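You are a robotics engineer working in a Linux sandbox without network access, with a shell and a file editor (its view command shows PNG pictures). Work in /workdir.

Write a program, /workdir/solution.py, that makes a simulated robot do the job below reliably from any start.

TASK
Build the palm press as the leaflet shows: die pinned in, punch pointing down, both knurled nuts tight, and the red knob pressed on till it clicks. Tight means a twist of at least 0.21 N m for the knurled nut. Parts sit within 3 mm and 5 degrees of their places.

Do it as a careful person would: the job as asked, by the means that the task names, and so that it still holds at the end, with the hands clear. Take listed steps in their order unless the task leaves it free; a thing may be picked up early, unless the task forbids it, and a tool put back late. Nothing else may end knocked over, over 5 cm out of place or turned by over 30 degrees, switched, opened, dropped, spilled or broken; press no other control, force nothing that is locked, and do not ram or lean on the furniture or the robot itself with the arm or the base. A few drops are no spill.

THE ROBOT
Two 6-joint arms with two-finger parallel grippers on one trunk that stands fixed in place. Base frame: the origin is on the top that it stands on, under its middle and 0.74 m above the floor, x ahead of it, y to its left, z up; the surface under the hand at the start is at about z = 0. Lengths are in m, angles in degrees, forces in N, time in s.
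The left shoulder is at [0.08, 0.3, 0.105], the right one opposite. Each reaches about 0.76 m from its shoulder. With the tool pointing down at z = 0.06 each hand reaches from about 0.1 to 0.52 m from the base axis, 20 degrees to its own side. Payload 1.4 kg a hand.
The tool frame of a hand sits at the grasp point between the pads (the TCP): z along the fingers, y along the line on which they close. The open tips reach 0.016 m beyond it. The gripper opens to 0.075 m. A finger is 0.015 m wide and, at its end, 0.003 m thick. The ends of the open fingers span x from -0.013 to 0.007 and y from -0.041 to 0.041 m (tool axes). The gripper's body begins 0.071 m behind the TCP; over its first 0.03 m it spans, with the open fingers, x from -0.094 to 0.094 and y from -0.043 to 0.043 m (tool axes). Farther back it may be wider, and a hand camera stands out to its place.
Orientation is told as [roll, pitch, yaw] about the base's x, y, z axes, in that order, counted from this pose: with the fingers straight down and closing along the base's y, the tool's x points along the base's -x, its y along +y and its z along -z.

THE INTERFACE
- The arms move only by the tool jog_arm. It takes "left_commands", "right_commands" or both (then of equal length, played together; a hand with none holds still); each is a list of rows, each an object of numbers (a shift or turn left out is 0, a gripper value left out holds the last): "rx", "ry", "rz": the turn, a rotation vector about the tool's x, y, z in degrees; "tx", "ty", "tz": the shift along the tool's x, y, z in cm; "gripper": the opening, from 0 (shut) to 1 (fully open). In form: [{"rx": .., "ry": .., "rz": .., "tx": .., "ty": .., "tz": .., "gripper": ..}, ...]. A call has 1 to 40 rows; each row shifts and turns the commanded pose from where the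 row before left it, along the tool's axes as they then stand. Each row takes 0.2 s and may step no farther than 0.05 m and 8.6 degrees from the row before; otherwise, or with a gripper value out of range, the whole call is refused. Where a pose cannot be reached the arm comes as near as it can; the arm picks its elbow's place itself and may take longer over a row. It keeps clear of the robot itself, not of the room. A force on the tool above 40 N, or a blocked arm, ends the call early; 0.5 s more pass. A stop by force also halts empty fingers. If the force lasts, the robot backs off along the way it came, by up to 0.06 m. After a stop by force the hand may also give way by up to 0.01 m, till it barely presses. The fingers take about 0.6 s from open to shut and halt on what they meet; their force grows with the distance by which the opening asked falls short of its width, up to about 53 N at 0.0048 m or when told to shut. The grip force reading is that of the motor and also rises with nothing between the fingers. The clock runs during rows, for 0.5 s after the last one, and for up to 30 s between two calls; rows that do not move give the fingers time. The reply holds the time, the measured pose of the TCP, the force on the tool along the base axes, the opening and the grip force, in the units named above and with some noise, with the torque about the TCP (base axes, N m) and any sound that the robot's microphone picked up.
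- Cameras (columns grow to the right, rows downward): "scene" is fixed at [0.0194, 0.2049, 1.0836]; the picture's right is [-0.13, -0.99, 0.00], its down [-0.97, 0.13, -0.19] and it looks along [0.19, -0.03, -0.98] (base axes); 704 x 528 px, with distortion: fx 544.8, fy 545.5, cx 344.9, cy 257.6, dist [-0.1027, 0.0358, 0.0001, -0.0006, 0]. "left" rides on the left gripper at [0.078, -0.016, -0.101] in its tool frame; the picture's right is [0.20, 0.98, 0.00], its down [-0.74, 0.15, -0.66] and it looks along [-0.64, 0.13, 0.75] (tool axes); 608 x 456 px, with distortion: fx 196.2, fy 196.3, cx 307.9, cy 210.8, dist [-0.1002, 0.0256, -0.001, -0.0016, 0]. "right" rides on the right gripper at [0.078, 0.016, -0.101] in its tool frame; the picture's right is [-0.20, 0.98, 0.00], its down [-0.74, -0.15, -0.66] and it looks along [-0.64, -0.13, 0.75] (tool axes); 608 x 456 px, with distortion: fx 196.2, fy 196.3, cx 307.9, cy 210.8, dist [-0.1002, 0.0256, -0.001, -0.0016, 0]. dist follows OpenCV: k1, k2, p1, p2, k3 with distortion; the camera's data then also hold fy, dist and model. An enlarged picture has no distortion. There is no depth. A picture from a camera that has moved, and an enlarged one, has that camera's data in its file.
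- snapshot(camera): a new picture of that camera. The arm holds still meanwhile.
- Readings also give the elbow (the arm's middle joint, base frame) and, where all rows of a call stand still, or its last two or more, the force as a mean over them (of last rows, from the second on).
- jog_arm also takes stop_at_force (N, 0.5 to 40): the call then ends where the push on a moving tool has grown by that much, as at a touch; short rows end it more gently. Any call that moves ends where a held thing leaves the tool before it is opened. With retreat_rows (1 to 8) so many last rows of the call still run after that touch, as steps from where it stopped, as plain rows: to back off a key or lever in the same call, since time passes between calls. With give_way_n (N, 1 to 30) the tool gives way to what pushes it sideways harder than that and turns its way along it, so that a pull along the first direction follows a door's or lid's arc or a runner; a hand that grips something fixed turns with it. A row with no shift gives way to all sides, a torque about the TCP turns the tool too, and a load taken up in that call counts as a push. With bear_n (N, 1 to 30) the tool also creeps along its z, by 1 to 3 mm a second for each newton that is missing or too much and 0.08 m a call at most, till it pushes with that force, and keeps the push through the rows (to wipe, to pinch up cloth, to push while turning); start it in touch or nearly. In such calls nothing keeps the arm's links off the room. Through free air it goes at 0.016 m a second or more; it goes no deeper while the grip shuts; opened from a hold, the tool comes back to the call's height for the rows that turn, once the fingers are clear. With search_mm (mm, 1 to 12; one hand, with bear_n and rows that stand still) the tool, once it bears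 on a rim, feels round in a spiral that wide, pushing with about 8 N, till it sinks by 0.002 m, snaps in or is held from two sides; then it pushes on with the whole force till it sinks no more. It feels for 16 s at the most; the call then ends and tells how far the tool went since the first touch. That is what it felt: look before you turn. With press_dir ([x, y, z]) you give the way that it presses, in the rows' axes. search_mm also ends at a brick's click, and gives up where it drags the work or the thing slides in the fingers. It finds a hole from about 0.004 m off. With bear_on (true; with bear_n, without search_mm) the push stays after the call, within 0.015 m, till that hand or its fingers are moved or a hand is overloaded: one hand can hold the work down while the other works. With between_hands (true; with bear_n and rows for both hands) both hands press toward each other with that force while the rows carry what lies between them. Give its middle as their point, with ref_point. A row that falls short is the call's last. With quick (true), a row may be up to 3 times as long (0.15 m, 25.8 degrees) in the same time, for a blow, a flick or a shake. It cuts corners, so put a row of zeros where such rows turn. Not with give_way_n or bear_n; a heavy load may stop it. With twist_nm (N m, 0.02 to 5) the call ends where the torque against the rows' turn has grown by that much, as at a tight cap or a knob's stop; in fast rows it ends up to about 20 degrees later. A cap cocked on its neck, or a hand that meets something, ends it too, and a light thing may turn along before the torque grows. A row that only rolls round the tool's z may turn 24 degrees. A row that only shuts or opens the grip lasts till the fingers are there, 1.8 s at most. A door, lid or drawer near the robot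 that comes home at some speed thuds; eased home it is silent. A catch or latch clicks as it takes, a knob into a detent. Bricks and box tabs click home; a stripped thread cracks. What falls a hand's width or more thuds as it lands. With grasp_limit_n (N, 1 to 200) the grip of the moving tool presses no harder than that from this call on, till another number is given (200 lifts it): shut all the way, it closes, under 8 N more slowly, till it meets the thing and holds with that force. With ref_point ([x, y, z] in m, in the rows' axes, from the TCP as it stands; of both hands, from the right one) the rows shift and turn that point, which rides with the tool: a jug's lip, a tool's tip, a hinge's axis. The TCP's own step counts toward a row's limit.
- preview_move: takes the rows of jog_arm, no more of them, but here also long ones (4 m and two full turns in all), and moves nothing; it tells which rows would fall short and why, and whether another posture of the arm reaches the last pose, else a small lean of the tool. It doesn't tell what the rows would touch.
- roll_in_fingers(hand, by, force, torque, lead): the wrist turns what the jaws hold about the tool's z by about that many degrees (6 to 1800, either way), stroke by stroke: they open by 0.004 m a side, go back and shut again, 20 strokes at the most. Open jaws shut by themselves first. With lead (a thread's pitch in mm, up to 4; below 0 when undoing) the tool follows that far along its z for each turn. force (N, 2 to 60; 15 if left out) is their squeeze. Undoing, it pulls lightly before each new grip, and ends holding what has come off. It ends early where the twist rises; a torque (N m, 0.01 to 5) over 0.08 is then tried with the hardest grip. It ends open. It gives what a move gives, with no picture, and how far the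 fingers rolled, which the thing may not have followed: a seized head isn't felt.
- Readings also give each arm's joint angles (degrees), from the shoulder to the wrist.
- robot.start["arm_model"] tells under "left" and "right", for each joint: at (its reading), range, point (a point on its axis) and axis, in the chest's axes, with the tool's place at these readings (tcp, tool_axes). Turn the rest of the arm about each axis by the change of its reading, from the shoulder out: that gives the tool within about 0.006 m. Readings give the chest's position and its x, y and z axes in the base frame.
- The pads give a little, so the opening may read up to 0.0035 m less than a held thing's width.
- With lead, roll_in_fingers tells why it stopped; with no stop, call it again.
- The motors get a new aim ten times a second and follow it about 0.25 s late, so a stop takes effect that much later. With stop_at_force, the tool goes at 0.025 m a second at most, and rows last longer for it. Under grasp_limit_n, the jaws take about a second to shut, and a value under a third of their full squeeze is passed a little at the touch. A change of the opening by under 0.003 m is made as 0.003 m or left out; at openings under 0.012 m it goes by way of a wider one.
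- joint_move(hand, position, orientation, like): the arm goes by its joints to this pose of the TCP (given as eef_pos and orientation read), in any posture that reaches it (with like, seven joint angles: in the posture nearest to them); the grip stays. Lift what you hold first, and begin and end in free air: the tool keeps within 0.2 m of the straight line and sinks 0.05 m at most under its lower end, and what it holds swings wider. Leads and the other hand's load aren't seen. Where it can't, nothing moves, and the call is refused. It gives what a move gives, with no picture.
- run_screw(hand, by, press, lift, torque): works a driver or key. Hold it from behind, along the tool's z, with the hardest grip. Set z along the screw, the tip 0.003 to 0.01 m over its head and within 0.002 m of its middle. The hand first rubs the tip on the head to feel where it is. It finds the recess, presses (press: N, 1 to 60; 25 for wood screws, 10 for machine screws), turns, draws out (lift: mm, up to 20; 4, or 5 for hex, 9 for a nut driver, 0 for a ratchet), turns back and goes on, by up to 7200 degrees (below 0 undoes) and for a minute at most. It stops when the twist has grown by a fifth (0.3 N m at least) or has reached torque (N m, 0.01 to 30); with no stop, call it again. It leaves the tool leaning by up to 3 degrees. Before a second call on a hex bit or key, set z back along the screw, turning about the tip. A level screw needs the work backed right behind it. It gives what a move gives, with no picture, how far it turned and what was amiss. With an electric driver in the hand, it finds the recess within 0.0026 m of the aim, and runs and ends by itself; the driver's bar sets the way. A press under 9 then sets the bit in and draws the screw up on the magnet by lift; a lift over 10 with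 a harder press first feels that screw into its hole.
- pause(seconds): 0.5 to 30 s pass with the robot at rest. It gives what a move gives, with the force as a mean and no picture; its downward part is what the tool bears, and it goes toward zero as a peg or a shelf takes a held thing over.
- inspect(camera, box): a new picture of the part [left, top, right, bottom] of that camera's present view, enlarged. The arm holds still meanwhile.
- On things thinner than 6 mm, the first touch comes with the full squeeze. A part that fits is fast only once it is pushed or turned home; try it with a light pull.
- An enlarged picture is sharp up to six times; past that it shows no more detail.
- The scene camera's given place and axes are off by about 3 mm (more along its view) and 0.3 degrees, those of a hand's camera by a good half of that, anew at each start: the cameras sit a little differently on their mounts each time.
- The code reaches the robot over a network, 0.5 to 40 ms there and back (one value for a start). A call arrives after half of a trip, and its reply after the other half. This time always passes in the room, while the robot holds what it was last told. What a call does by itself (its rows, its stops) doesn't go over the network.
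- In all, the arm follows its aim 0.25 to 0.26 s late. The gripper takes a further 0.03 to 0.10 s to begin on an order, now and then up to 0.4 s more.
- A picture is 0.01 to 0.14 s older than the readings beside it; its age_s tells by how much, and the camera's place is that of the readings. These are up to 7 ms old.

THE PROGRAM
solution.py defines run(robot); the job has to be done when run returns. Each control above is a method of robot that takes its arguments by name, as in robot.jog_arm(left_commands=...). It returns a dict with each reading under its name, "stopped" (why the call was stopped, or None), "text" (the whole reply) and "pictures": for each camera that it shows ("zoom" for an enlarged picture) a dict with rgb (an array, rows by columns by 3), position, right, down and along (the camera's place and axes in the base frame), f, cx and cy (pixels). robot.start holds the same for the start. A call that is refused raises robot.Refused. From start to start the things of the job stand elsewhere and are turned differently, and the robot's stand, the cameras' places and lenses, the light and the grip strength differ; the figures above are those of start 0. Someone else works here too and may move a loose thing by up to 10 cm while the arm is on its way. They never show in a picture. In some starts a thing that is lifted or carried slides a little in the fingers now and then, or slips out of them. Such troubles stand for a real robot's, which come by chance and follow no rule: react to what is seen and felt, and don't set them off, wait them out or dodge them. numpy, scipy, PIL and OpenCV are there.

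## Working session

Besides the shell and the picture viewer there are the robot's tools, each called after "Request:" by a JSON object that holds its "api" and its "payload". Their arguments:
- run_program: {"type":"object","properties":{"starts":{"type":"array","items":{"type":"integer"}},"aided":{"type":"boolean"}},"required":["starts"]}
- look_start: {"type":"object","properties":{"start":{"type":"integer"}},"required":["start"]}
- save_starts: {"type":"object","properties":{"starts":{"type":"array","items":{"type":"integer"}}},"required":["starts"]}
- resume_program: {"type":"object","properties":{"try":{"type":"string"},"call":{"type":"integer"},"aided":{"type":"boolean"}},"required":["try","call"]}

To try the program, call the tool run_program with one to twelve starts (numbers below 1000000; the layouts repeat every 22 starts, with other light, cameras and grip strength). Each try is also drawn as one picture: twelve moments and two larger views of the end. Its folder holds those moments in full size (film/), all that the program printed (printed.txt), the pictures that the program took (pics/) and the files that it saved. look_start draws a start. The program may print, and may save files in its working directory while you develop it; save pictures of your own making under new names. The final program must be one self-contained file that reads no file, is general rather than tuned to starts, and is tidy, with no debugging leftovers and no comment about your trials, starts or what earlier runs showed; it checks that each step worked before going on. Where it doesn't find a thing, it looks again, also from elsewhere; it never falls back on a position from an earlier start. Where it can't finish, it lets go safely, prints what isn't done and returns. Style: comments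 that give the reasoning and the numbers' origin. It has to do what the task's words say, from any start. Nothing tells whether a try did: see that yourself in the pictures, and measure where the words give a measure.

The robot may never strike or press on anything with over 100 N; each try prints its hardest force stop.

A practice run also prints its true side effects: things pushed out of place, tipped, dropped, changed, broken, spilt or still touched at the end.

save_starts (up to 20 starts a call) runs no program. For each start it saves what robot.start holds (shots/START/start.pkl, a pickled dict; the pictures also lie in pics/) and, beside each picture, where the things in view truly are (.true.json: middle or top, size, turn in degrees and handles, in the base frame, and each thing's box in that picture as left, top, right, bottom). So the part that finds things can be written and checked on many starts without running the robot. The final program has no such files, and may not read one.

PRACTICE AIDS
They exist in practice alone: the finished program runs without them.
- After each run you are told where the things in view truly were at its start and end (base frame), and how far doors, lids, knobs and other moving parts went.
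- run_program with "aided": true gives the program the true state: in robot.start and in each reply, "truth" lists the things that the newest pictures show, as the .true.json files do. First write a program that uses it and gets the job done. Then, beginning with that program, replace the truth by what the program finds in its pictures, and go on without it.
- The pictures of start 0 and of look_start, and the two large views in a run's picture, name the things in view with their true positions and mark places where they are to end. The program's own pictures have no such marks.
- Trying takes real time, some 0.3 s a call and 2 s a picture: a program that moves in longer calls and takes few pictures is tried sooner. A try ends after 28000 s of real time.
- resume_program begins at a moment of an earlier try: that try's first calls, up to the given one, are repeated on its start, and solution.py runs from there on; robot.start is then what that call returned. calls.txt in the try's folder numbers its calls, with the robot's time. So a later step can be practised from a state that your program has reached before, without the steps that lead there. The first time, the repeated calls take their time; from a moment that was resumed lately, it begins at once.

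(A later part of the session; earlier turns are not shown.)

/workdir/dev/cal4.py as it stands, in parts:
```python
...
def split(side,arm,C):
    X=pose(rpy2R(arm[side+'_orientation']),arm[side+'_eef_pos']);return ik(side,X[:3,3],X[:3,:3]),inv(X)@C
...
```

```bash
cd /workdir/dev; cat > strip.py <<'E'
"""Removes the development statements from the source, and checks the names."""
import ast,builtins,re
DEV={'note','keep_patch','keep_held','keep_lying','keep_view','save_state'}
def is_dev(n):
    if isinstance(n,ast.Expr) and isinstance(n.value,ast.Call) and isinstance(n.value.func,ast.Name): return n.value.func.id in DEV
    if isinstance(n,(ast.If,ast.For)) and not n.orelse: return all(map(is_dev,n.body))
    return False
def strip(src):
    lines=src.split('\n');gone=set()
    for n in ast.walk(ast.parse(src)):
        if isinstance(n,ast.stmt) and is_dev(n): gone|=set(range(n.lineno-1,n.end_lineno))
    gone|={i for i,l in enumerate(lines) if l.endswith('# DEV')}
    return '\n'.join(l for i,l in enumerate(lines) if i not in gone)
def check(src):
    tree=ast.parse(src);out=[]
    top={}
    for n in tree.body:
        if isinstance(n,(ast.FunctionDef,ast.ClassDef)): top[n.name]=n.lineno
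        elif isinstance(n,(ast.Import,ast.ImportFrom)):
            for a in n.names: top[(a.asname or a.name).split('.')[0]]=n.lineno
        else:
            for m in ast.walk(n):
                if isinstance(m,ast.Name) and isinstance(m.ctx,ast.Store): top[m.id]=n.lineno
    loads={m.id for m in ast.walk(tree) if isinstance(m,ast.Name) and isinstance(m.ctx,ast.Load)}
    out+=['unused global '+k for k in top if k not in loads and k not in('run','_')]
    attrs={m.attr for m in ast.walk(tree) if isinstance(m,ast.Attribute) and isinstance(m.ctx,ast.Load)}
    for c in tree.body:
        if isinstance(c,ast.ClassDef):
            out+=['unused method %s.%s'%(c.name,f.name) for f in c.body if isinstance(f,ast.FunctionDef) and f.name not in attrs and not f.name.startswith('__')]
    out+=['unread attribute '+a for a in {m.attr for m in ast.walk(tree) if isinstance(m,ast.Attribute) and isinstance(m.ctx,ast.Store)}-attrs]
    fns=[f for n in tree.body for f in ([n] if isinstance(n,ast.FunctionDef) else n.body if isinstance(n,ast.ClassDef) else []) if isinstance(f,ast.FunctionDef)]
    for f in fns:
        st={m.id for m in ast.walk(f) if isinstance(m,ast.Name) and isinstance(m.ctx,ast.Store)}|{m.arg for m in ast.walk(f) if isinstance(m,ast.arg)}|{m.name for m in ast.walk(f) if isinstance(m,(ast.FunctionDef,ast.ExceptHandler)) and m is not f and m.name}
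        ld={m.id for m in ast.walk(f) if isinstance(m,ast.Name) and isinstance(m.ctx,ast.Load)}
        out+=['%s: unused %s'%(f.name,k) for k in st-ld-{'_','self'}]
        out+=['%s: UNDEFINED %s'%(f.name,k) for k in ld-st-set(top)-set(dir(builtins))]
    out+=['long line %d'%(i+1) for i,l in enumerate(src.split('\n')) if len(l)>120]
    return out
E
cat > build.py <<'E'
import glob,sys
src=''.join(open(f).read() for f in sorted(glob.glob('/workdir/dev/src/*.py')))
aid=open('/workdir/dev/aid.py').read()
open('/workdir/dev/lib.py','w').write(src+'\n\n'+aid)
if len(sys.argv)>1 and sys.argv[1] in('final','check'):
    import strip
    out=strip.strip(src).rstrip('\n')+'\n';print(*strip.check(out),len(out.split('\n')),sep='\n')
    open('/workdir/solution.py' if sys.argv[1]=='final' else '/workdir/dev/final.py','w').write(out)
elif len(sys.argv)>1:
    open('/workdir/solution.py','w').write(src.rstrip('\n')+'\n\n\n'+aid+'\n\n'+open(sys.argv[1]).read())
E
python3 build.py check; cat src/10_geometry.py src/25_things.py
```

```text
unused global wrap
unused global tilt_of
unread attribute release
hides: unused eye
pick: unused before
2646
import contextlib
import functools
import itertools
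import re

import cv2
import numpy as np
from scipy.ndimage import percentile_filter
from scipy.optimize import least_squares
from scipy.spatial import ConvexHull
from scipy.spatial.transform import Rotation

MM = 0.001
DEG = np.pi / 180
UP = np.array([0.0, 0.0, 1.0])


class Trouble(Exception):
    """A step did not work out; the text says what was seen or felt."""


# ---------------------------------------------------------------- rigid poses

def pose(rot=np.eye(3), at=(0, 0, 0)):
    T = np.eye(4)
    T[:3, :3], T[:3, 3] = rot, at
    return T


def shift(x=0.0, y=0.0, z=0.0):
    return pose(at=(x, y, z))


def spin(angle):
    return pose(rz(angle))


def inv(T):
    return pose(T[:3, :3].T, -T[:3, :3].T @ T[:3, 3])


def apply(T, points):
    return np.asarray(points) @ T[:3, :3].T + T[:3, 3]


def turn(vector):
    return cv2.Rodrigues(np.array(vector, float))[0]


def turn_of(rot):
    return Rotation.from_matrix(rot).as_rotvec()


def rx(angle):
    return turn((angle, 0, 0))


def ry(angle):
    return turn((0, angle, 0))


def rz(angle):
    return turn((0, 0, angle))


def tipping(direction):
    """The least turn that takes the z axis to this direction."""
    return Rotation.align_vectors([direction], [UP])[0].as_matrix()


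def nudged(T, step):
    """T shifted by step[:3] and turned about its own origin by step[3:], both in world axes."""
    return pose(turn(step[3:]) @ T[:3, :3], T[:3, 3] + step[:3])


def between(A, B):
    """The step that nudges A into B."""
    return np.r_[B[:3, 3] - A[:3, 3], turn_of(B[:3, :3] @ A[:3, :3].T)]


def raised(T, height):
    return shift(z=height) @ T


def norm(vector):
    return float(np.linalg.norm(vector))


def wrap(angle):
    return (angle + np.pi) % (2 * np.pi) - np.pi


def yaw_of(T):
    return np.arctan2(T[1, 0] - T[0, 1], T[0, 0] + T[1, 1])


def lean_of(T):
    return np.arccos(np.clip(T[2, 2], -1, 1))


FINGERS_DOWN = np.diag([-1.0, 1.0, -1.0])


def hand(at, heading, tilt):
    """A tool pose: its camera faces `heading`, and the fingers lean that way by `tilt`."""
    return pose(rz(heading) @ ry(-tilt) @ FINGERS_DOWN, at)


def heading_of(T):
    return np.arctan2(-T[0, 1], T[1, 1])


def tilt_of(T):
    return np.arctan2(-T[2, 0], -T[2, 2])



# ---------------------------------------------------------------- the things of the job
# Sizes were measured in enlarged pictures. A part's frame lies in the middle of its underside,
# as it sits in the finished press; the press's x points away from the robot.

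class Kind:
    """A sort of thing.

    grips: (pinch point, closing axis, width, how far below that point the fingertips may go,
    liking from 0 to 1; the little liked ones are for places that leave the hand no choice);
    rests: the other ways in which it can lie, as turns from upright (the slanted ones follow from
    the two edges that then touch the table); alike: the turns that leave it looking and working
    the same; weight: in N, from its size and metal, where it is enough to bend the arm.
    """

    def __init__(self, name, solids, count=1, grips=(), rests=(), alike=(), round_=False, weight=0.0):
        self.name, self.solids, self.count, self.round, self.weight = name, solids, count, round_, weight
        self.grips = [(np.array(point) * MM, np.eye(3)[axis], width * MM, below * MM, liking)
                      for point, axis, width, below, liking in grips]
        self.paint = next((solid.paint for solid in solids if solid.paint), None)
        self.corners = np.vstack([solid.corners for solid in solids])
        self.middle = (self.corners.min(0) + self.corners.max(0)) / 2
        self.painted = np.vstack([solid.corners for solid in solids if solid.paint == self.paint])
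        self.radius = np.linalg.norm(self.corners - self.middle, axis=1).max()
        self.rests = [self.resting(rot) for rot in (np.eye(3), *rests)]
        self.alike = [pose(rot, self.middle - rot @ self.middle) for rot in (np.eye(3), *alike)]
        self.skin = surface_points(solids, 6 * MM if grips else self.radius / 4)

    def resting(self, rot):
        """The pose on the table with this turn, its middle over the origin."""
        return pose(rot, [*-(rot @ self.middle)[:2], -(self.corners @ rot[2]).min()])


HALF_TURN, OVER, TOPPLED = rz(np.pi), ry(np.pi), ry(np.pi / 2)
POST_X, POST_Y, PIN_X, PLATE_TOP, POST_TOP, STUD_TOP = 12, 58, -26, 24, 127, 148
POSTS = [(POST_X, POST_Y), (POST_X, -POST_Y)]


def ring(name, diameter, height, rounding, paint):
    return Kind(name, [Cylinder(diameter, (rounding, height - rounding), paint), Circle(12.9, height),
                       Circle(12.9, 0, facing=-1)], count=2, round_=True,
                grips=[((0, 0, height / 2 + 1), 1, diameter, min(height / 2 - 2, 14), 1),
                       ((0, 0, height / 2), 2, height, 9, 1), ((0, 0, height - 3), 1, diameter, 6, 0.1)],
                rests=[TOPPLED], alike=[OVER])


BASE = Kind("press base", [
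    Box((-54.9, 54.9), (-84.9, 84.9), (2.6, PLATE_TOP), "green"), Circle(8.6, PLATE_TOP, (PIN_X, 0)),
    Box((30.6, 36.7), (-28.7, 28.7), (PLATE_TOP, 29.3)),
    *(Box((-5.6, 30.6), side, (PLATE_TOP, 29.3)) for side in ((22.8, 28.7), (-28.7, -22.8))),
    *(solid for at in POSTS for solid in (
        Cylinder(11.9, (PLATE_TOP, POST_TOP), at=at), Cylinder(7.85, (POST_TOP, 147.3), at=at),
        Circle(5.9, STUD_TOP, at)))])
BASE.rests = [np.eye(4)]
DIE = Kind("die", [
    Box((-18, 18), (-22, 22), (0, 19.7), "warm"), Box((-50, -18), (-12, 12), (0, 5.6), "warm"),
    Circle(9.2, 5.6, (-38, 0)), Circle(9.2, 0, (-38, 0), -1),
    Box((-4.2, 4.2), (-12.7, 12.7), (19.69, 19.7))],
    grips=[((-2, 0, 14.5), 1, 44, 6, 1), ((-2, 0, 9), 1, 44, 7, 1), ((-2, 0, 9.85), 2, 19.7, 7, 1),
           ((0, 0, 14.5), 0, 36, 7, 0.2)],
    rests=[OVER, TOPPLED, rx(np.pi / 2), rx(-np.pi / 2)], weight=2.5)
PIN = Kind("die pin", [Cylinder(16, (17, 33.75), "red", bevels=(0, 1.25)),
                       Cylinder(8, (1.3, 17), bevels=(1.3, 0))], round_=True,
           grips=[((0, 0, 27), 1, 16, 7.5, 1)], rests=[OVER, TOPPLED, ry(77 * DEG)])
COLLAR = ring("collar", 21.8, 20, 0.25, "warm")
SPRING = ring("spring", 20.5, 40, 1.1, "warm")
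SPACER = ring("spacer", 22, 28, 0.4, "pale")
RAM = Kind("ram plate", [
    Box((-16, 16), (-75, 75), (16, 30), "pale"), Box((-4, 4), (-10, 10), (0, 16)),
    Cylinder(19.6, (30, 37.8), "pale"), Circle(13.6, 38),
    *(Circle(13.2, z, (0, y), facing) for y in (POST_Y, -POST_Y) for z, facing in ((30, 1), (16, -1)))],
    grips=[((0, 0, 23), 0, 32, 10, 1), ((0, 0, 19), 2, 38, 10, 1), ((0, 0, 6), 1, 20, 7, 1),
           ((0, 0, 31.2), 1, 19.6, 0, 1), *(((0, y, 23), 0, 32, 10, 0.3) for y in (20, -20))],
    alike=[HALF_TURN], rests=[TOPPLED, rx(14.4 * DEG), OVER, ry(53 * DEG), ry(129 * DEG)], weight=1.7)
BY_SOCKET = 3       # the one grip of the ram plate that turns it upright from its side
CROSSHEAD = Kind("crosshead", [
    Box((-14.9, 14.9), (-74.9, 74.9), (0, 12), "green"),
    *(Circle(bore, z, (0, y), facing) for y, bore in ((POST_Y, 9.1), (0, 11), (-POST_Y, 9.1))
      for z, facing in ((12, 1), (0, -1)))],
    grips=[((0, 0, 8), 0, 30, 5.5, 1), *(((0, y, 8), 0, 30, 5.5, 0.2) for y in (20, -20)),
           ((0, 0, 6), 2, 12, 12, 1)],
    rests=[TOPPLED], alike=[HALF_TURN, OVER, OVER @ HALF_TURN], weight=3.5)
NUT = Kind("knurled nut", [
    Cylinder(29.6, (7.2, 17), "pale", bevels=(1, 1)), Circle(15.7, 18, paint="warm"), Circle(8.6, 17.4),
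    Cylinder(15.9, (0.5, 6.2), "warm", bevels=(0.5, 0)), Circle(8.6, 0.6, facing=-1)], count=2, round_=True,
    grips=[((0, 0, 12), 1, 29, 8.5, 1)], rests=[OVER, TOPPLED, ry(44 * DEG)])
ROD = Kind("push rod", [Cylinder(9.85, (1, 73), bevels=(1, 0)), Cylinder(7.85, (73, 84), "warm", bevels=(0, 1))],
           round_=True, grips=[((0, 0, 60), 1, 10, 12, 1)], rests=[TOPPLED])
KNOB = Kind("knob", [Cylinder(42, (15, 24), "red"), Cylinder(22, (0.2, 15), "red"),
                     Cylinder(30, (24, 27.5), "red", edges=False), Cylinder(14, (24, 30), "red", edges=False)],
            round_=True, grips=[((0, 0, 19.5), 1, 42, 10, 1)], rests=[OVER, TOPPLED, ry(56 * DEG)])
BLOCK = Kind("pin block", [Box((-50, 50), (-25, 25), (0, 22), "warm")], alike=[HALF_TURN])
REST = Kind("wooden rest", [Box((-30, 30), (-24, 24), (0, 6), "warm"),
                            *(Box(x, (-24, 24), (0, 24), "warm") for x in ((-42, -30), (30, 42)))],
            alike=[HALF_TURN])
# The leaflet stands like a desk calendar; it is known by its green "from above" panel.
LEAFLET = Kind("leaflet", [Box((0, 3), (-210, 210), (0, 297)), Box((-0.5, 0), (-174, -67), (13, 82), "green")])
LEAFLET.rests = [LEAFLET.resting(ry(27 * DEG))]
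SPOOL = Kind("spool", [Cylinder(92, (86, 90), "warm"), Cylinder(92, (0, 86), edges=False)], round_=True)
ROLL = Kind("roll", [Cylinder(124, (0, 25), "warm")], round_=True)
PARTS = [DIE, PIN, COLLAR, SPRING, RAM, SPACER, CROSSHEAD, NUT, ROD, KNOB]
LOOSE = [*PARTS, BLOCK, REST, SPOOL, ROLL]


class Thing:
    """One thing and where it is taken to be; `built` once it sits in the press."""

    def __init__(self, kind, T, score=2.0):
        self.kind, self.T, self.score, self.built = kind, T, score, False
        self.agreement = 0.0    # how well its edges fitted when it was last seen in the fingers

    @property
    def middle(self):
        return apply(self.T, self.kind.middle)

    @property
    def corners(self):
        return apply(self.T, self.kind.corners)

    @property
    def skin(self):
        return apply(self.T, self.kind.skin)

    def overlaps(self, other):
        """Whether they take the same room; the rod has a fifth of its length in its block."""
        return (norm(self.middle - other.middle) < self.kind.radius + other.kind.radius
                and max(np.mean(a.distance(b.skin) < 2 * MM) for a, b in ((self, other), (other, self))) > 0.3)

    def distance(self, points):
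        local = apply(inv(self.T), points)
        return np.min([solid.distance(local) for solid in self.kind.solids
                       if not isinstance(solid, Circle)], axis=0)
```

```bash
cd /workdir/dev; cat src/80_fastening.py; sed -n 75,270p src/45_hand.py; grep -n "def hides" -A4 src/20_shapes.py
```

```text
# ---------------------------------------------------------------- screwing on a nut

# Twists in N m, over what the wrist's friction shows while the nut runs free. The job asks for
# 0.21; the margin is for the reading's error.
TWIST_AIM, TWIST_ENOUGH = 0.48, 0.33


def twist_home(arm, goal, idle):
    """Wind the soft wrist up 3 degrees at a time. Returns the greatest twist that the nut bore."""
    start, axis, borne = arm.pose, pose(at=goal[:3, 3]), 0.0
    for angle in np.arange(3, 46, 3) * DEG:
        aim = axis @ spin(-angle) @ inv(axis) @ start
        if joint_room(arm.joints(aim))[0] < DEG:
            break
        stopped = arm.send(arm.joints(aim)[[0, 0, 0]] + arm.bias)
        twist, lag = arm.reply[arm.side + "_torque"][2] - idle, between(aim, arm.pose)[5]
        note("twist", twist=str(round(twist, 2)), lag=lag / DEG, why=stopped)
        # A twist that is real also bends the wrist, by about 11 degrees for each N m.
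        if lag > 2.5 * DEG:
            borne = max(borne, twist)
        if stopped or borne > TWIST_AIM:
            break
    arm.go_slack()
    return borne


def screw_on(table, arm, seat, goal):
    """Set the held nut on its stud and run it down, in clockwise strokes as long as the arm makes."""
    def turned(angles):
        # The pads are long enough to hold the nut all along its 7 mm of thread from one height.
        return arm.joints([raised(goal, 3 * MM) @ spin(angle) @ inv(arm.grip) for angle in angles])

    def now():
        return yaw_of(inv(goal) @ arm.pose @ arm.grip)

    def swing(angle):
        """With open fingers, turn the hand round the stud to this angle."""
        arm.set_gap(arm.width + 9 * MM, 30 * MM)
        path = turned(np.linspace(now(), angle, int(abs(angle - now()) / (8 * DEG)) + 2)[1:])
        # A swing that ends short only makes the next stroke shorter.
        with contextlib.suppress(Trouble):
            arm.follow(path)

    def regrip(angle):
        swing(angle)
        arm.set_gap(arm.width - SQUEEZE, 30 * MM)
        if not arm.holding:
            raise Trouble("the nut is no longer on its stud")

    line_up(table, arm, seat, goal, seat.entries[0])
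    lower(arm, goal, 0, 3 * MM, 2)
    note("on stud", by=arm.height_over(goal))
    angles = np.arange(120, -150, -6) * DEG
    q = turned(angles)
    barred = (comfort(q[:, None]) < 0.3) | (
        table.clearance(arm, np.nan_to_num(q), arm.width + 9 * MM, table.standing()) < 0)
    first = angles[barred & (angles > 0)].min(initial=126 * DEG) - 6 * DEG
    last = angles[barred & (angles < 0)].max(initial=-150 * DEG) + 6 * DEG
    if last > -45 * DEG:
        raise Trouble("the hand has no room to turn the nut")
    start, total, borne, idle = 0, 0, 0, []
    # The thread is 5.5 turns long.
    while total < 9 * 2 * np.pi and borne < TWIST_ENOUGH:
        stroke = turned(np.arange(start, last - DEG, -6 * DEG))
        stopped = arm.send(arm.with_lead(stroke, free=False), twist_nm=0.3)
        total += max(start - now(), 30 * DEG)
        note("stroke", total=total / DEG, tq=str(arm.reply[arm.side + "_torque"][2]), why=stopped, off=between(goal, arm.pose @ arm.grip))
        if stopped:
            regrip(min(first, last + 70 * DEG))
            borne = twist_home(arm, goal, np.clip(np.median(idle or [0.15]), 0.05, 0.3))
        else:
            idle.append(arm.reply[arm.side + "_torque"][2])
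        if borne < TWIST_ENOUGH:
            regrip(start := first)
    if borne < TWIST_ENOUGH:
        raise Trouble("the nut turns without getting tight")
    swing(0)
    print(f"The nut is tight: it bore {borne:.2f} N m after {total / (2 * np.pi):.1f} turns.")


# ---------------------------------------------------------------- pressing on the knob

def bear_down(arm, T, force):
    """Push the held part, whose pose is to stay T, straight down with this force.

    The wrist is far softer than the shoulder, so a command that merely lies lower would tip the
    hand. Instead each joint is led by the torque that this force asks of it.
    """
    q = arm.joints(T @ inv(arm.grip))[0]
    if joint_room(q) < 0:
        raise Trouble(f"the {arm.side} arm cannot press there")
    lead = arm.lifting(q, -force)
    aim = q + arm.bias + lead + arm.slack * np.clip(lead / (0.5 * DEG), -1, 1)
    return arm.send(np.linspace(inverse(arm.side, arm.command)[0], aim, 4)[[1, 2, 3, 3]])


def press_on(table, arm, seat, goal):
    """Slip the held knob over the rod's tip and press, harder by 3 N a step, till it clicks."""
    heard, force = len(arm.sounds), 1
    insert(table, arm, seat, goal, 0)
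    # 28 N here reads as about 31 N, safely under the robot's own stop at 40 N.
    while force < 28 and not {"snap", "click"} & set(arm.sounds[heard:]):
        force += 3
        stopped = bear_down(arm, raised(goal, arm.height_over(goal)), force)
        note("press", force=force, off=between(goal, arm.pose @ arm.grip), f=arm.reply[arm.side + "_contact_force"], why=stopped, heard=arm.sounds[heard:])
        if stopped:
            break
    # The ram has sunk on its springs; let it rise again gently.
    for force in range(force - 4, -1, -4):
        bear_down(arm, raised(goal, arm.height_over(goal)), force)
    if not {"snap", "click"} & set(arm.sounds[heard:]):
        raise Trouble("the knob does not click")
        middle = np.clip((low + high) / 2, half, size - half)
        box = [int(v) for v in np.r_[middle - half, middle + half]]
        return self.place(Picture(self.robot.inspect(camera=self.name, box=box)["pictures"]["zoom"]))

    def look(self, points, border=8):
        """An enlarged picture of these points and `border` pixels round them."""
        pixels = np.clip(self.view().project(points), 0, self.lens.size)
        return self.enlarge(pixels.min(0) - border, pixels.max(0) + border)


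class Arm(Camera):
    """One arm with its hand and camera. Poses here are true poses, not readings."""

    def __init__(self, robot, side):
        super().__init__(robot, side)
        self.side, self.sounds, self.shunned = side, [], []
        self.held, self.grip, self.width = None, None, 0.0    # a part, its pose in the tool's frame
        self.take_readings(robot.start)
        self.command = read_pose(robot.start, side)
        self.error = ArmError(side, inv(self.command) @ self.lens.read)
        self.fix = np.eye(4)    # what the last picture showed beyond self.error, good near here
        # Friction: a joint moves only once its command leads it by bias +- slack. These are
        # first guesses; both are learnt from each free move.
        self.bias, self.slack = np.zeros(6), np.array([0.3, 0.55, 0.45, 0.6, 0.45, 0.4]) * DEG

    def take_readings(self, reply):
        self.reply = reply
        self.sounds += re.findall(r"\w+", " ".join(re.findall(r"heard:(.*)", reply.get("text", ""))))
        self.q = inverse(self.side, read_pose(reply, self.side))[0]
        self.opening = reply[self.side + "_finger_gap"]

    @property
    def pose(self):
        return self.fix @ self.error.tool(self.q)[0]

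    @property
    def load(self):
        """Points of the held part, in the tool's frame."""
        return None if self.held is None else apply(self.grip, self.held.kind.skin)

    @property
    def holding(self):
        """The pads give, so the opening reads up to 3.5 mm less than the part's width."""
        return -5 * MM < self.opening - self.width < 2 * MM

    def lifting(self, q, force):
        """How far the commands have to lead the joints q to lift the held part with this force."""
        heights = (forward(self.side, q + 1e-4 * np.eye(7, 6))[0] @ self.grip)[:, 2, 3]
        return force * (heights[:6] - heights[6]) / 1e-4 / STIFFNESS

    def bearing(self, q):
        """The lead that the held part's weight takes."""
        return self.lifting(q, self.held.kind.weight) if self.held else np.zeros(6)

    @property
    def lead(self):
        return inverse(self.side, self.command)[0] - self.q - self.bearing(self.q)

    @property
    def push(self):
        """How far below the hand it is commanded, beyond sag and friction; it gives about 0.85 N a mm."""
        lead = self.lead - self.bias
        heights = forward(self.side, [self.q, self.q + lead - np.clip(lead, -self.slack, self.slack)])[0][:, 2, 3]
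        return heights[0] - heights[1]

    def height_over(self, T):
        """How far the held part is above the pose T."""
        return (self.pose @ self.grip)[2, 3] - T[2, 3]

    def joints(self, T):
        return self.error.joints(inv(self.fix) @ T)

    def view(self, tool=None):
        """The camera's whole field, with the tool as it stands or at this pose."""
        return self.place(self.lens, tool)

    def place(self, picture, tool=None):
        tool = self.pose if tool is None else tool
        picture.T, picture.grey, picture.rough = tool @ self.error.seat(), self.grey, not self.error.sightings
        picture.hiders = [(HAND_BODY, tool)] + [
            (pieces, tool @ shift(y=sign * (self.opening / 2 - MM))) for sign, pieces in FINGERS.items()]
        return picture

    def send(self, aims, gaps=None, **options):
        """Command these joint angles, one row each. Returns why the robot stopped, if it did."""
        rows, now = [], self.command
        aims = np.clip(aims, JOINT_LOW + 0.5 * DEG, JOINT_HIGH - 0.5 * DEG)
        for k, T in enumerate(forward(self.side, aims)[0]):
            step = inv(now) @ T
            pieces = int(max(norm(step[:3, 3]) / 0.048, norm(turn_of(step[:3, :3])) / (8.4 * DEG))) + 1
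            for piece in range(pieces):
                goal = nudged(now, between(now, T) / (pieces - piece))
                step, now = inv(now) @ goal, goal
                numbers = np.r_[step[:3, 3] * 100, turn_of(step[:3, :3]) / DEG]
                row = dict(zip(("tx", "ty", "tz", "rx", "ry", "rz"), map(float, numbers)))
                if gaps is not None:
                    row["gripper"] = float(np.clip(gaps[k] / FULL_GAP, 0, 1))
                rows.append((row, goal))
        for first in range(0, len(rows), 40):
            batch = rows[first:first + 40]
            self.take_readings(self.robot.jog_arm(
                **{self.side + "_commands": [row for row, _ in batch]}, **options))
            self.command = batch[-1][1]
            if why := self.reply["stopped"]:
                self.command = read_pose(self.reply, self.side)
                return why
            if "out of reach" in self.reply["text"]:
                self.go_slack()
                return "out of reach"
        return None

    def with_lead(self, path, free=True):
        """Commands that take the joints along `path` in spite of their friction."""
        q, lead, aims = self.q, self.lead, []
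        for goal in path:
            way = np.where(np.abs(goal - q) > 0.04 * DEG, goal - q, 0)
            sense, beyond = np.sign(way), (lead - self.bias) * np.sign(way)
            # A joint that already pushes the right way keeps its lead, so that errors add up
            # till it moves. One that turns back takes up most of its slack, but not all.
            pushing = (beyond > 0.6 * self.slack) & ((np.abs(way) < 1.5 * DEG) | (not free))
            taken_up = np.where(np.abs(way) < 0.5 * DEG, 0.6, 0.85) * self.slack
            lead = np.where((sense == 0) | pushing, lead, self.bias + sense * taken_up)
            q = q + way
            aims.append(q + lead + self.bearing(q))
        return np.array(aims)

    def follow(self, path, gaps=None, free=True):
        """Move through rows of joint angles; `free` says that the hand touches nothing."""
        path = np.atleast_2d(path)
        if joint_room(path).min() < 0:
            raise Trouble(f"the {self.side} arm cannot reach there")
        before = np.vstack([self.q, path])[max(0, len(path) - 3)]
        # The arm needs two still rows more than a call gives it to come fully to rest.
        rows = [*range(len(path)), -1, -1]
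        why = self.send(self.with_lead(path, free)[rows], None if gaps is None else gaps[rows])
        if why:
            raise (Barred if why == "out of reach" else Trouble)(f"the {self.side} arm stopped: {why}")
        if free:
            moved = np.abs(self.q - before) > 0.25 * DEG
            sense = np.sign(self.q - before)
            surprise = np.where(moved, self.lead - self.bias - sense * self.slack, 0)
            surprise = np.clip(surprise, -DEG, DEG)
            self.bias += 0.4 * surprise
            self.slack = np.clip(self.slack + 0.1 * sense * surprise, 0.1 * DEG, 1.5 * DEG)

    def line(self, T, step=12 * MM, gap=None, free=True):
        """Move the tool straight to T."""
        start = self.pose
        way = between(start, T)
        n = int(max(norm(way[:3]) / step, norm(way[3:]) / (5 * DEG))) + 1
        path = self.joints([nudged(start, way * (k + 1) / n) for k in range(n)])
        self.follow(path, None if gap is None else np.full(n, gap), free)

    def settle(self, T, within, points=((0, 0, 0),)):
        """Nudge the joints till these points of the tool lie within so much of their places.

        Friction leaves each nudge about 0.6 mm off at random, but the arm stays where it stops.
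        An arm that is still 4 mm off after two nudges is up against something.
        """
        for nudge in range(8):
            off = np.linalg.norm((apply(self.pose, points) - apply(T, points)) * [1, 1, 0.6], axis=1).max()
            if off < within:
                return
            if off > 4 * MM and nudge >= 2 and np.abs(self.lead - self.bias).max() > 2 * DEG:
                raise Trouble(f"the {self.side} hand is held {off / MM:.0f} mm off its aim")
            self.follow(self.joints(T))

    def set_gap(self, gap, speed=10 * MM):
        """Move the fingers by `speed` or a little more a row, with the arm still.

        A step of under 3 mm would be left out, or be made by way of a wider opening.
        """
        n = max(int(abs(gap - self.opening) / speed), 1)
        gaps = np.r_[np.linspace(self.opening, gap, n + 1)[1:], gap]
        self.send(np.tile(inverse(self.side, self.command), (n + 1, 1)), gaps)

    def go_slack(self):
        """Command the pose that the hand has: it stops pushing, and the command is known again."""
        self.command = read_pose(self.reply, self.side)
        # Right at the robot's own body this is refused; it is asked again once the hand is clear.
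        with contextlib.suppress(self.robot.Refused):
            self.take_readings(self.robot.joint_move(
                hand=self.side, position=self.reply[self.side + "_eef_pos"],
                orientation=self.reply[self.side + "_orientation"],
                like=self.reply[self.side + "_joint angles"]))

    def feel_for_hole(self):
        """With the held part on a rim: the robot's spiral search, pressing straight down."""
        self.go_slack()
        self.take_readings(self.robot.jog_arm(
            **{self.side + "_commands": [{}] * 3}, bear_n=8, search_mm=4,
            press_dir=[float(v) for v in -self.pose[2, :3]]))
        self.go_slack()
31:    def hides(self, eye, points):
32-        ray = points - eye
33-        ray[np.abs(ray) < 1e-9] = 1e-9
34-        a, b = (self.low + SKIN - eye) / ray, (self.high - SKIN - eye) / ray
35-        enter, leave = np.minimum(a, b).max(1), np.maximum(a, b).min(1)
--
78:    def hides(self, eye, points):
79-        ray, off = points - eye, eye[:2] - self.centre
80-        ray[np.abs(ray) < 1e-9] = 1e-9
81-        a, b = (ray[:, :2] ** 2).sum(1), ray[:, :2] @ off
82-        square = b * b - a * (off @ off - (self.radius - SKIN) ** 2)
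--
108:    def hides(self, eye, points):
109-        return np.zeros(len(points), bool)
110-
111-    def distance(self, points):
112-        return np.ones(points.shape[:-1])
--
123:    def hides(self, eye, points):
124-        rate = (points - eye) @ self.normals.T
125-        rate[np.abs(rate) < 1e-9] = 1e-9
126-        cut = -(self.normals @ eye + self.offsets) / rate
127-        enter, leave = np.where(rate < 0, cut, 0).max(1), np.where(rate > 0, cut, 1).min(1)
```

```bash
cd /workdir/dev; grep -n "while " src/*.py | grep -v '#\|"""' ; cat src/50_table.py
```

```text
src/80_fastening.py:65:    while total < 9 * 2 * np.pi and borne < TWIST_ENOUGH:
src/80_fastening.py:104:    while force < 28 and not {"snap", "click"} & set(arm.sounds[heard:]):


# ---------------------------------------------------------------- keeping clear of things

ROOMY = 30 * MM     # clearances are told up to this much
# The camera mast leans back from its foot at the origin; each arm stands on a foot of its own.
MAST = [Thing(Kind("mast foot", [Cylinder(110, (0, 45)), Cylinder(75, (0, 130))]), np.eye(4)),
        Thing(Kind("mast", [Cylinder(60, (0, 700))]), pose(ry(-15 * DEG), (0, 0, 0.08)))]
ARM_FOOT = Kind("arm foot", [Cylinder(90, (0, 140))])
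# The robot lets no hand come nearer to either foot than this (mapped with preview_move).
KEPT_OUT = [Thing(Kind("kept out", [Capsule(44, 71, 38), Capsule(67, 0, 115)]), shift(*foot[:2]))
            for foot in ARM_BASE.values()]
# The table stands in a corner; its walls and its left edge are counted from the press base.
WALLS = [Kind("far wall", [Box((440, 540), (-740, 900), (0, 900))]),
         Kind("right wall", [Box((-700, 540), (-740, -640), (0, 900))])]
LEFT_EDGE = 0.63
LIFTED = np.array([-12, 75, 82, 90]) * DEG      # joints 2 to 5: hand drawn in, 0.3 m high
PARKED = np.r_[-25 * DEG, LIFTED, 0]            # and swung to the arm's own side
ARM_LINK = Kind("arm link", [Cylinder(2 * LINK_RADIUS / MM, (-30, 290))])
WHOLE_HAND = Kind("hand", [Box((-96, 96), (-45, 45), (-125, 16)), Cylinder(80, (-260, -125), at=(-44, 0))])


class NoWay(Trouble):
    """No path to a posture keeps clear of things."""


def from_foot(points):
    """The level way from the nearer arm's foot to each point."""
    return (points - np.where(points[..., 1:2] > 0, ARM_BASE["left"], ARM_BASE["right"])) * [1, 1, 0]


def from_arms(points):
    return np.linalg.norm(from_foot(points), axis=-1)


def nearest(points, things, cap=ROOMY):
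    """For each row of points (rows by points by 3), the least distance to any of the things."""
    least = np.full(len(points), cap)
    low, high = points.min(1) - cap, points.max(1) + cap
    for thing in things:
        corners = thing.corners
        rows = np.flatnonzero(((low < corners.max(0)) & (high > corners.min(0))).all(1))
        if len(rows):
            row, column = np.nonzero(((points[rows] > corners.min(0) - cap)
                                      & (points[rows] < corners.max(0) + cap)).all(2))
            if len(row):
                np.minimum.at(least, rows[row], thing.distance(points[rows[row], column]))
    return least


def carried(tools, points):
    """Points of the tool's frame, for each of the tool poses."""
    return points @ tools[:, :3, :3].transpose(0, 2, 1) + tools[:, None, :3, 3]


class Table:
    """What is known to stand on the table, and both arms."""

    def __init__(self, robot):
        self.arms = [Arm(robot, side) for side in MIRROR]
        self.scene = Camera(robot, "scene")
        self.things, self.base = [], None
        self.astray = set()     # kinds of which one may lie any way up, or on the plate of the press
        self.disproved = []     # finds that did not hold from close by
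        self.random = np.random.default_rng(0)

    def other(self, arm):
        return self.arms[arm is self.arms[0]]

    def best(self, kind):
        """The likeliest things of a kind, as many as the job has of it."""
        return sorted((thing for thing in self.things if thing.kind is kind),
                      key=lambda thing: -thing.score - 2 * thing.built)[:kind.count]

    def standing(self, *but):
        """The things that no hand holds."""
        return [thing for thing in self.things
                if thing not in but and all(thing is not arm.held for arm in self.arms)]

    def lose(self, thing, near):
        """Forget a part that has fallen or tipped near this point, which is returned."""
        self.things.remove(thing)
        self.astray.add(thing.kind)
        return near

    def floor(self, points):
        """The height of what lies under these points: the table, or the plate of the press."""
        if self.base is None:
            return np.zeros(np.shape(points)[:-1])
        plate = BASE.solids[0]
        inside = (np.abs(apply(inv(self.base.T), points)[..., :2]) < plate.high[:2]).all(-1)
        return inside * plate.high[2]

    def bodies(self, arm, q=None):
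        """An arm's foot, links and hand, as things to keep clear of or to look past."""
        q = arm.q if q is None else q
        joints = forward(arm.side, q)[1][0] + arm.error.terms[10:13]
        ways = np.diff(joints[:3], axis=0)
        return [Thing(ARM_FOOT, shift(*arm.error.foot[:2])),
                *(Thing(ARM_LINK, pose(tipping(way), start)) for way, start in zip(ways, joints)),
                Thing(WHOLE_HAND, arm.error.tool(q)[0])]

    def clearance(self, arm, q, gap, things, load=None, floor=True):
        """For rows of joint angles: how far the arm, and a load (tool-frame points), keep clear.

        The other arm counts as parked, since it is before this one travels.
        """
        q = np.atleast_2d(q)
        read, joints = forward(arm.side, q)
        skin = hand_skin(arm.side, gap)
        points = carried(arm.fix @ arm.error.tool(q), skin if load is None else np.vstack([skin, load]))
        around = things + MAST + self.bodies(self.other(arm), PARKED)
        least = np.minimum(nearest(points, around + self.bodies(arm)[:1]), nearest(carried(read, skin), KEPT_OUT))
        if floor:
            least = np.minimum(least, points[..., 2].min(1))
        links = link_points(joints) + arm.error.terms[10:13]
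        least = np.minimum(least, nearest(links, around, ROOMY + LINK_RADIUS) - LINK_RADIUS)
        # The hand against its own upper arm, which is slimmer than the joints at its ends.
        upper = links[:, :7, None] - points[:, None, ::8]
        return np.minimum(least, np.linalg.norm(upper, axis=3).min((1, 2)) - 0.8 * LINK_RADIUS)

    def route(self, arm, goal, gap):
        """Rows of joint angles from here to `goal` that keep 20 mm clear, less only at the ends."""
        things, load = self.standing() + self.bodies(self.other(arm)), arm.load
        ends = self.clearance(arm, [arm.q, goal], gap, things, load)
        # Detours go toward the lifted posture: at both ends alike, then at one more than at the
        # other, and at random if that is not enough.
        lifted = [np.r_[q[0], LIFTED, q[5]] for q in (arm.q, goal)]
        shares = sorted(itertools.product((0, 0.15, 0.3, 0.5, 0.75, 1), repeat=2), key=lambda two: two[0] != two[1])
        for attempt in range(200):
            share = np.c_[[*shares[attempt]]] if attempt < len(shares) else self.random.uniform(0, 1, (2, 6))
            stops = np.array([arm.q, goal]) + share * (np.array(lifted) - [arm.q, goal])
            if attempt >= len(shares):
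                stops += self.random.normal(0, 15 * DEG * attempt / 200, (2, 6))
            if attempt and joint_room(stops).min() < 3 * DEG:
                continue
            path = rows_through(arm.side, np.vstack([arm.q, stops, goal]))
            places = forward(arm.side, np.vstack([arm.q, path]))[0][:, :3, 3]
            gone = np.cumsum(np.linalg.norm(np.diff(places, axis=0), axis=1))
            need = np.minimum(ends[0] + 0.2 * gone, ends[1] + 0.2 * (gone[-1] - gone)) - 3 * MM
            if (self.clearance(arm, path, gap, things, load) > np.minimum(need, 20 * MM)).all():
                return path
        raise NoWay(f"no free way for the {arm.side} arm")

    def move(self, arm, q, gap=None):
        if np.abs(arm.q - PARKED).max() < 5 * DEG:
            arm.go_slack()      # a stop of the other arm resets this one's command as well
        arm.fix = np.eye(4)
        path = self.route(arm, q, max(arm.opening, gap or 0))
        arm.follow(path, None if gap is None else np.full(len(path), gap))

    def park(self, arm):
        if np.abs(arm.q - PARKED).max() > 5 * DEG:
            self.move(arm, PARKED)

    def travel(self, arm, q, gap=None):
        """Take the arm to joint angles q through free air; an empty hand sets its gap on the way."""
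        self.park(self.other(arm))
        self.move(arm, q, gap)

    def withdraw(self, arm):
        """Go up till the hand and its load are 15 mm clear, or as far as the arm gets.

        The way is straight up; where the robot bars that, it slants away from the nearer arm's foot.
        """
        away = from_foot(arm.pose[:3, 3])
        for slant in (0, 0.4, 1):
            way = UP + slant * away / norm(away)
            path = arm.joints([pose(at=height * way) @ arm.pose for height in np.arange(8, 170, 8) * MM])
            path = path[np.cumprod(joint_room(path) > 0.5 * DEG) > 0]
            if not len(path):
                return
            room = self.clearance(arm, path, arm.opening, self.standing(), arm.load)
            enough = room >= min(15 * MM, room.max())
            with contextlib.suppress(Barred):
                return arm.follow(path[:enough.argmax() + 1], free=False)
        raise Trouble(f"the {arm.side} hand does not get clear")


def rows_through(side, stops):
    """Joint angles along straight pieces between stops: 25 mm or 7 degrees a row, eased at the ends."""
    fine = np.vstack([np.linspace(a, b, 20) for a, b in zip(stops, stops[1:])])
    T = forward(side, fine)[0]
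    moves = np.linalg.norm(np.diff(T[:, :3, 3], axis=0), axis=1) / (25 * MM)
    turns = np.linalg.norm(turn_of(T[1:, :3, :3] @ T[:-1, :3, :3].transpose(0, 2, 1)), axis=1) / (7 * DEG)
    gone = np.r_[0, np.cumsum(np.maximum(moves, turns) + 1e-9)]
    n = int(gone[-1]) + 3
    pace = np.cumsum(np.minimum(np.minimum(np.arange(n) + 1, n - np.arange(n)) / 2.5, 1))
    return np.column_stack([np.interp(pace / pace[-1] * gone[-1], gone, joint) for joint in fine.T])
```

```bash
cd /workdir/dev; cat src/55_finding.py | cut -c1-160
```

```text
# ---------------------------------------------------------------- finding things on the table

CELL = 2 * MM
TABLE_TOP = np.moveaxis(np.mgrid[-0.06:0.68:CELL, -0.68:0.62:CELL, 0.01:0.011], 0, -1)[:, :, 0]
# A thing's score is the sum of two shares: of its paint and edges, and of the edges that fit within
# a pixel. From LIKELY on it is kept, and from SURE on it needs no second look.
LIKELY, SURE = 1.0, 1.27


def among_things(table, camera, picture, *but):
    """Tell the picture what stands in its view: the things known for sure and the robot itself."""
    things = [thing for thing in table.standing(*but) if thing.score > SURE] + MAST
    for arm in table.arms:
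        things += table.bodies(arm)[:1] if arm is camera else table.bodies(arm, PARKED)
        if arm.held and arm.held not in but:
            things.append(Thing(arm.held.kind, arm.pose @ arm.grip))
    picture.hiders = picture.hiders + [(thing.kind.solids, thing.T) for thing in things]
    return picture


def ways_to_lie(kind, rest):
    """This rest at each heading, 12 degrees apart, that looks different."""
    still = kind.round and abs(rest[2, 2]) > 0.99
    half = any(abs((rest @ alike @ inv(rest))[2, 2] - 1) < 0.01 for alike in kind.alike[1:])
    return [spin(yaw * DEG) @ rest for yaw in ((0,) if still else range(0, 180 if half else 360, 12))]


def guesses(table, view, patch, kinds, whole):
    """Each way in which one of the kinds could lie so that its paint, or the `whole`, makes this patch."""
    pixel, area = view.project(patch.mean(0)), len(patch) * CELL ** 2
    for kind in kinds:
        # Parts are laid out upright, but for the ram plate, which tips off its narrow punch.
        rests = kind.rests if kind in table.astray or kind is RAM else kind.rests[:1]
        floors = (0, PLATE_TOP * MM) if kind in table.astray else (0,)
        for (number, rest), floor in itertools.product(enumerate(rests), floors):
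            for T in ways_to_lie(kind, raised(rest, floor)):
                shape = apply(T, kind.corners if whole else kind.painted)
                middle = (shape.min(0) + shape.max(0)) / 2
                move = view.on_level(pixel, middle[2])[0] - middle
                shadow = view.on_level(view.project(shape + move), patch[:, 2].mean())[:, :2]
                # Part of it may be hidden, or it may run together with a neighbour.
                if (0.3 < area / cv2.contourArea(cv2.convexHull(np.float32(shadow))) < 3
                        and (kind not in PARTS or from_arms(move) < 0.6 and abs(table.floor(move) - floor) < MM)):
                    yield number > 0, Thing(kind, pose(at=move) @ T)


def doubt_of(T, across, yaw):
    """The covariance of a lying thing's pose; height and lean are open where it is propped up."""
    propped = np.abs(T[2, :3]).max() < np.cos(3 * DEG)
    return spread(across, 4, 5, yaw) if propped else spread(across, 1, 0.5, yaw)


def in_view(picture, kind, T):
    """1 if three quarters of the thing show. A few edges of a hidden thing may fit by chance."""
    return min(picture.shows(apply(T, kind.skin)).mean() / 0.75, 1)


def best_of(picture, finds):
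    """The find with the best score; between close ones of its kind the picture's details decide."""
    if not finds:
        return None
    best = max(finds, key=lambda thing: thing.score)
    close = [thing for thing in finds if thing.kind is best.kind and thing.score > best.score - 0.3]
    chosen = max(close, key=lambda thing: evidence(thing.kind.solids, thing.T, picture))
    if any(thing.kind is not best.kind and thing.score > best.score - 0.15 for thing in finds):
        chosen.score = min(chosen.score, SURE - 0.01)   # another kind fits as well, so it needs a second look
    return chosen


def best_guess(picture, options, slide, tries=2):
    """The option that the picture bears out best, after each has been slid and fitted; or None."""
    clues, slid, fitted = {}, [], []
    for thing in options:
        kind = thing.kind
        if kind not in clues:
            clues[kind] = Clues(picture, thing.middle, kind.radius / 25)
        slid.append((*clues[kind].slide(kind, thing.T, slide), kind))
    slid.sort(key=lambda result: -result[0])
    slid = sorted(((merit * in_view(picture, kind, T), T, kind) for merit, T, kind in slid[:20]),
                  key=lambda result: -result[0])
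    for kind in clues:
        for merit, T, _ in [result for result in slid if result[2] is kind][:tries]:
            if merit > max(0.25, 0.7 * slid[0][0]):
                start = clues[kind].slide(kind, T, 4 * MM)[1]
                reaches = np.array([4, 3, 2, 1.2]) / clues[kind].scale
                doubt = spread(15, 15, 5, 6) if picture.rough else doubt_of(T, 6, 6)
                T, agreement, _ = fit(kind.solids, start, [picture], doubt,
                                      [*np.maximum(reaches, 3), 3, 2], kind.middle)
                score = (clues[kind].match(kind, T, 1)[0] + agreement) * in_view(picture, kind, T)
                sunk = apply(start, kind.corners)[:, 2].min() - apply(T, kind.corners)[:, 2].min()
                if T[2, :3] @ start[2, :3] > np.cos(15 * DEG) and (sunk < 5 * MM or picture.rough):
                    fitted.append(Thing(kind, T, float(score)))
    if options: note("guess", picture, *((lambda t: (t.kind, t.T))(max(fitted, key=lambda t: t.score)) if fitted else ()), n=len(options), best=sorted([(round(t
    return best_of(picture, fitted)


def suspicion(table, thing):
    """What to take off a find's score where chance fits are common."""
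    # The white margin of the leaflet, with its printed lines, looks like a pale part on its side.
    at_leaflet = thing.kind.paint == "pale" and abs(thing.T[2, 2]) < np.cos(20 * DEG) and any(
        leaflet.distance(thing.skin).min() < 8 * MM for leaflet in table.best(LEAFLET))
    again = any(other.kind is thing.kind and norm(other.middle - thing.middle) < 20 * MM for other in table.disproved)
    return 0.4 * at_leaflet + 0.25 * again


def admit(table, thing):
    """Take a find into the list of things, unless a better one takes the same room."""
    if thing is None or thing.score < LIKELY:
        return False
    rivals = [other for other in table.standing() if other.overlaps(thing)]
    if any(rival.score >= thing.score or rival.built or rival is table.base for rival in rivals):
        return False
    table.things = [other for other in table.things if other not in rivals] + [thing]
    return True


def find_leaflet(table, pictures):
    """Try the leaflet all over the far table: bright paper, a dark green panel, darker table round it.

    Its upper half is left out, since the wall behind is as bright.
    """
    rest = LEAFLET.rests[0]
    paper = np.array([(0, y, z) for y in range(-200, 201, 50) for z in (6, 95, 140)])
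    panel = np.array([(0, y, z) for y in (-168, -140, -100, -73) for z in (19, 48, 76)])
    around = np.array([(0, y, -14) for y in range(-200, 201, 50)] + [(0, y, z) for y in (222, -222) for z in (10, 30)])
    places, yaws = np.mgrid[0.4:0.66:0.008, -0.4:0.4:0.01, 0:1].reshape(3, -1).T, np.arange(-30, 31, 3) * DEG
    merit = np.zeros((len(yaws), len(places)))
    for picture in pictures:
        bright = ramp(picture.smooth.sum(2) / picture.grey.sum(), 1.1, 1.5)
        green = paints(picture.smooth, picture.grey, 40)["green"]
        for (k, yaw), (points, image) in itertools.product(
                enumerate(yaws), ((paper, bright), (panel, (green + 1 - bright) / 2), (around, 1 - bright))):
            pixels = np.float32(picture.project(apply(spin(yaw) @ rest, points * MM) + places[:, None]))
            merit[k] += cv2.remap(image, pixels, None, cv2.INTER_LINEAR, borderValue=0.3).mean(1) / 3 / len(pictures)
    # Plain table under a plain wall reaches two thirds.
    if merit.max() > 0.74:
        k, n = np.unravel_index(merit.argmax(), merit.shape)
        T = fit(LEAFLET.solids, pose(rz(yaws[k]), places[n]) @ rest, pictures, spread(6, 0.5, 0.5, 2),
                (6, 4, 3, 2), LEAFLET.middle)[0]
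        note("leaflet", pictures[1], LEAFLET, T, merit=merit.max(), at=apply(T, LEAFLET.middle))
        table.things.append(Thing(LEAFLET, T))


def identify(table, camera, wide, paint, patch, kinds):
    """What makes this patch of paint, if anything known does. Upright things are tried first."""
    if paint is None:
        kinds = [kind for kind in lacking(table, kinds) if kind in table.astray]
    options = list(guesses(table, wide, patch, [kind for kind in kinds if paint in (kind.paint, None)], paint is None))
    if not options:
        return None
    points = np.vstack([patch[::5], *(thing.corners for _, thing in options)])
    picture = among_things(table, camera, camera.look(points))
    keep_patch(picture, paint or "blot", patch)
    slide, finds = 0.8 * np.linalg.norm(patch - patch.mean(0), axis=1).max() + 4 * MM, []
    for tipped in (False, True):
        if found := best_guess(picture, [thing for other, thing in options if other == tipped], slide, 2 + 2 * tipped):
            found.score -= suspicion(table, found)
            if found.score > SURE + 0.15 and found.kind not in table.astray and not tipped:
                return found
            finds.append(found)
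    return best_of(picture, finds)


def find_rod(table, camera, block):
    """The rod is hard to see by its paint, so try it in each of the block's two holes."""
    options = [Thing(ROD, block.T @ shift(x * MM, 0, 6 * MM)) for x in (26.5, -26.5)]
    if all(in_view(camera.view(), ROD, rod.T) == 1 for rod in options):
        picture = among_things(table, camera, camera.look(np.vstack([rod.corners for rod in options])), block)
        picture.hiders.append(([Box((-50, 50), (-25, 25), (0, 21))], block.T))
        admit(table, best_guess(picture, options, 3 * MM))


def survey(table, camera, kinds=LOOSE):
    """Add the things that show in this camera's view. Returns the places that were not made out."""
    wide = among_things(table, camera, camera.snapshot())
    keep_patch(wide, None, None)
    kinds = [kind for kind in kinds if sum(thing.built for thing in table.best(kind)) < kind.count]
    # What has fallen may lie on the plate of the press as well, so that is searched just over its top.
    ground = TABLE_TOP.copy()
    thorough = table.astray & set(lacking(table, kinds))
    if thorough:
        ground[table.floor(ground) > 0, 2] = (PLATE_TOP + 1) * MM
    pixels = wide.project(ground).astype(np.float32)
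    # A hand's camera judges nothing from a view that is flatter than 30 degrees.
    rays = ground - wide.eye
    framed = (((pixels > 2) & (pixels < wide.size - 3)).all(2) & (rays @ wide.T[:3, 2] > 0)
              & (np.linalg.norm(rays[..., :2], axis=2) < (2.5 if camera is table.scene else 1.75) * wide.eye[2]))
    if table.base:
        framed &= ground[..., 1] < table.base.T[1, 3] + LEFT_EDGE
    image = cv2.remap(wide.rgb, pixels, None, cv2.INTER_LINEAR, borderMode=cv2.BORDER_REPLICATE)
    image, unsure = cv2.blur(np.float32(image), (2, 2)), []
    masks = paints(image, wide.grey, 70 * MM / CELL)
    if thorough:
        # Paint does not show a white part in sunlight, or the dark rod.
        masks[None] = blots(image, 50 * MM / CELL)
    for paint, sure in masks.items():
        left, changed = (sure > 0.5) & framed & ((paint != "green") | (table.floor(ground) == 0)), True
        for _ in range(12):
            if changed:
                covered = left.copy()
                covered[left] = ~wide.shows(ground[left])
                left &= cv2.dilate(np.uint8(covered), np.ones((5, 5), np.uint8)) == 0
                # Slivers along known things go; holes and shadows within one thing are bridged.
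                left = cv2.morphologyEx(np.uint8(left), cv2.MORPH_OPEN, np.ones((3, 3), np.uint8)) > 0
                labels = cv2.connectedComponents(cv2.dilate(np.uint8(left), np.ones((3, 3), np.uint8)))[1]
            patch = left & (labels == np.bincount(labels[left], minlength=1).argmax())
            if patch.sum() < 15:
                break
            found = identify(table, camera, wide, paint, ground[patch], kinds)
            changed = admit(table, found)
            if changed:
                wide.hiders.append((found.kind.solids, found.T))
            else:
                left &= ~patch
            if found and 0.6 < found.score < SURE:
                unsure.append(np.r_[found.middle[:2], table.floor(found.middle) + 12 * MM])
    for block in table.best(BLOCK) if ROD in lacking(table, kinds) else ():
        find_rod(table, camera, block)
    return unsure


def lacking(table, kinds):
    """Those of the kinds of which not every one has been seen for sure."""
    return [kind for kind in kinds if sum(thing.score > SURE for thing in table.best(kind)) < kind.count]


def lookouts(table):
    """Postures with the hand about 0.2 m high and bent down as far as it goes, swung as far as the mast."""
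    for arm, swing, (shoulder, elbow), roll in itertools.product(
            table.arms, range(-105, 91, 15), ((-25, 106), (10, 70)), (-100, -50, 0, 50, 100)):
        yield arm, np.array([swing, shoulder, elbow, 84, 90, roll]) * DEG


def well_seen(table, arm, q, spots):
    """Which spots of the table the hand's camera sees steeply and near enough from joint angles q."""
    view = among_things(table, arm, arm.view(arm.error.tool(q)[0]))
    rays = spots - view.eye
    near = np.linalg.norm(rays[:, :2], axis=1) < 1.5 * view.eye[2]
    near[near] = view.shows(spots[near], 25) & view.shows(spots[near] + 30 * MM * UP, 25)
    return near


def look_over(table, kinds, centre=(0.25, 0), radius=1.0):
    """Survey the table round this point, from lookout after lookout, till these kinds are found."""
    spots = TABLE_TOP[5::20, 5::20].reshape(-1, 3)
    spots = spots + np.outer(table.floor(spots) + 2 * MM, UP)
    spots = spots[(np.linalg.norm(spots[:, :2] - centre[:2], axis=1) < radius)
                  & (from_arms(spots) < 0.56) & (from_arms(spots) > 0.06)
                  & (spots[:, 1] < table.base.T[1, 3] + LEFT_EDGE)]
    options = [(arm, q + table.random.normal(0, 1.5 * DEG, 6) * [3, 1, 1, 0, 0, 3])
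               for arm, q in lookouts(table) if arm.held is None]
    least, doubted = max(len(spots) // 100, 1), []
    for _ in range(12):
        sure = [thing for thing in table.standing() if thing.score > SURE]
        spots = spots[nearest(spots[:, None], sure + MAST) > 10 * MM]
        if not lacking(table, kinds) or not len(spots):
            break
        seen = [well_seen(table, arm, q, spots).sum() for arm, q in options]
        for k in np.argsort(seen)[::-1]:
            arm, q = options[k]
            if table.clearance(arm, q, FULL_GAP, table.standing())[0] > 25 * MM:
                break
        if seen[k] < least:
            break
        del options[k]
        try:
            table.travel(arm, q, FULL_GAP)
        except NoWay:
            continue
        unsure = survey(table, arm)
        note("lookout", side=arm.side, q=str(np.round(q / DEG)), gain=int(seen[k]), of=len(spots), lack=[k.name for k in lacking(table, kinds)])
        spots = spots[~well_seen(table, arm, q, spots)]
        # What was not made out gets a second look, from elsewhere.
        for place in unsure:
            if sum(norm(place - other) < 30 * MM for other in doubted) < 2:
                doubted.append(place)
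                spots = np.vstack([spots, np.tile(place, (8, 1))])
    if not lacking(table, PARTS):
        table.things = [thing for thing in table.things if thing in table.best(thing.kind)]
```

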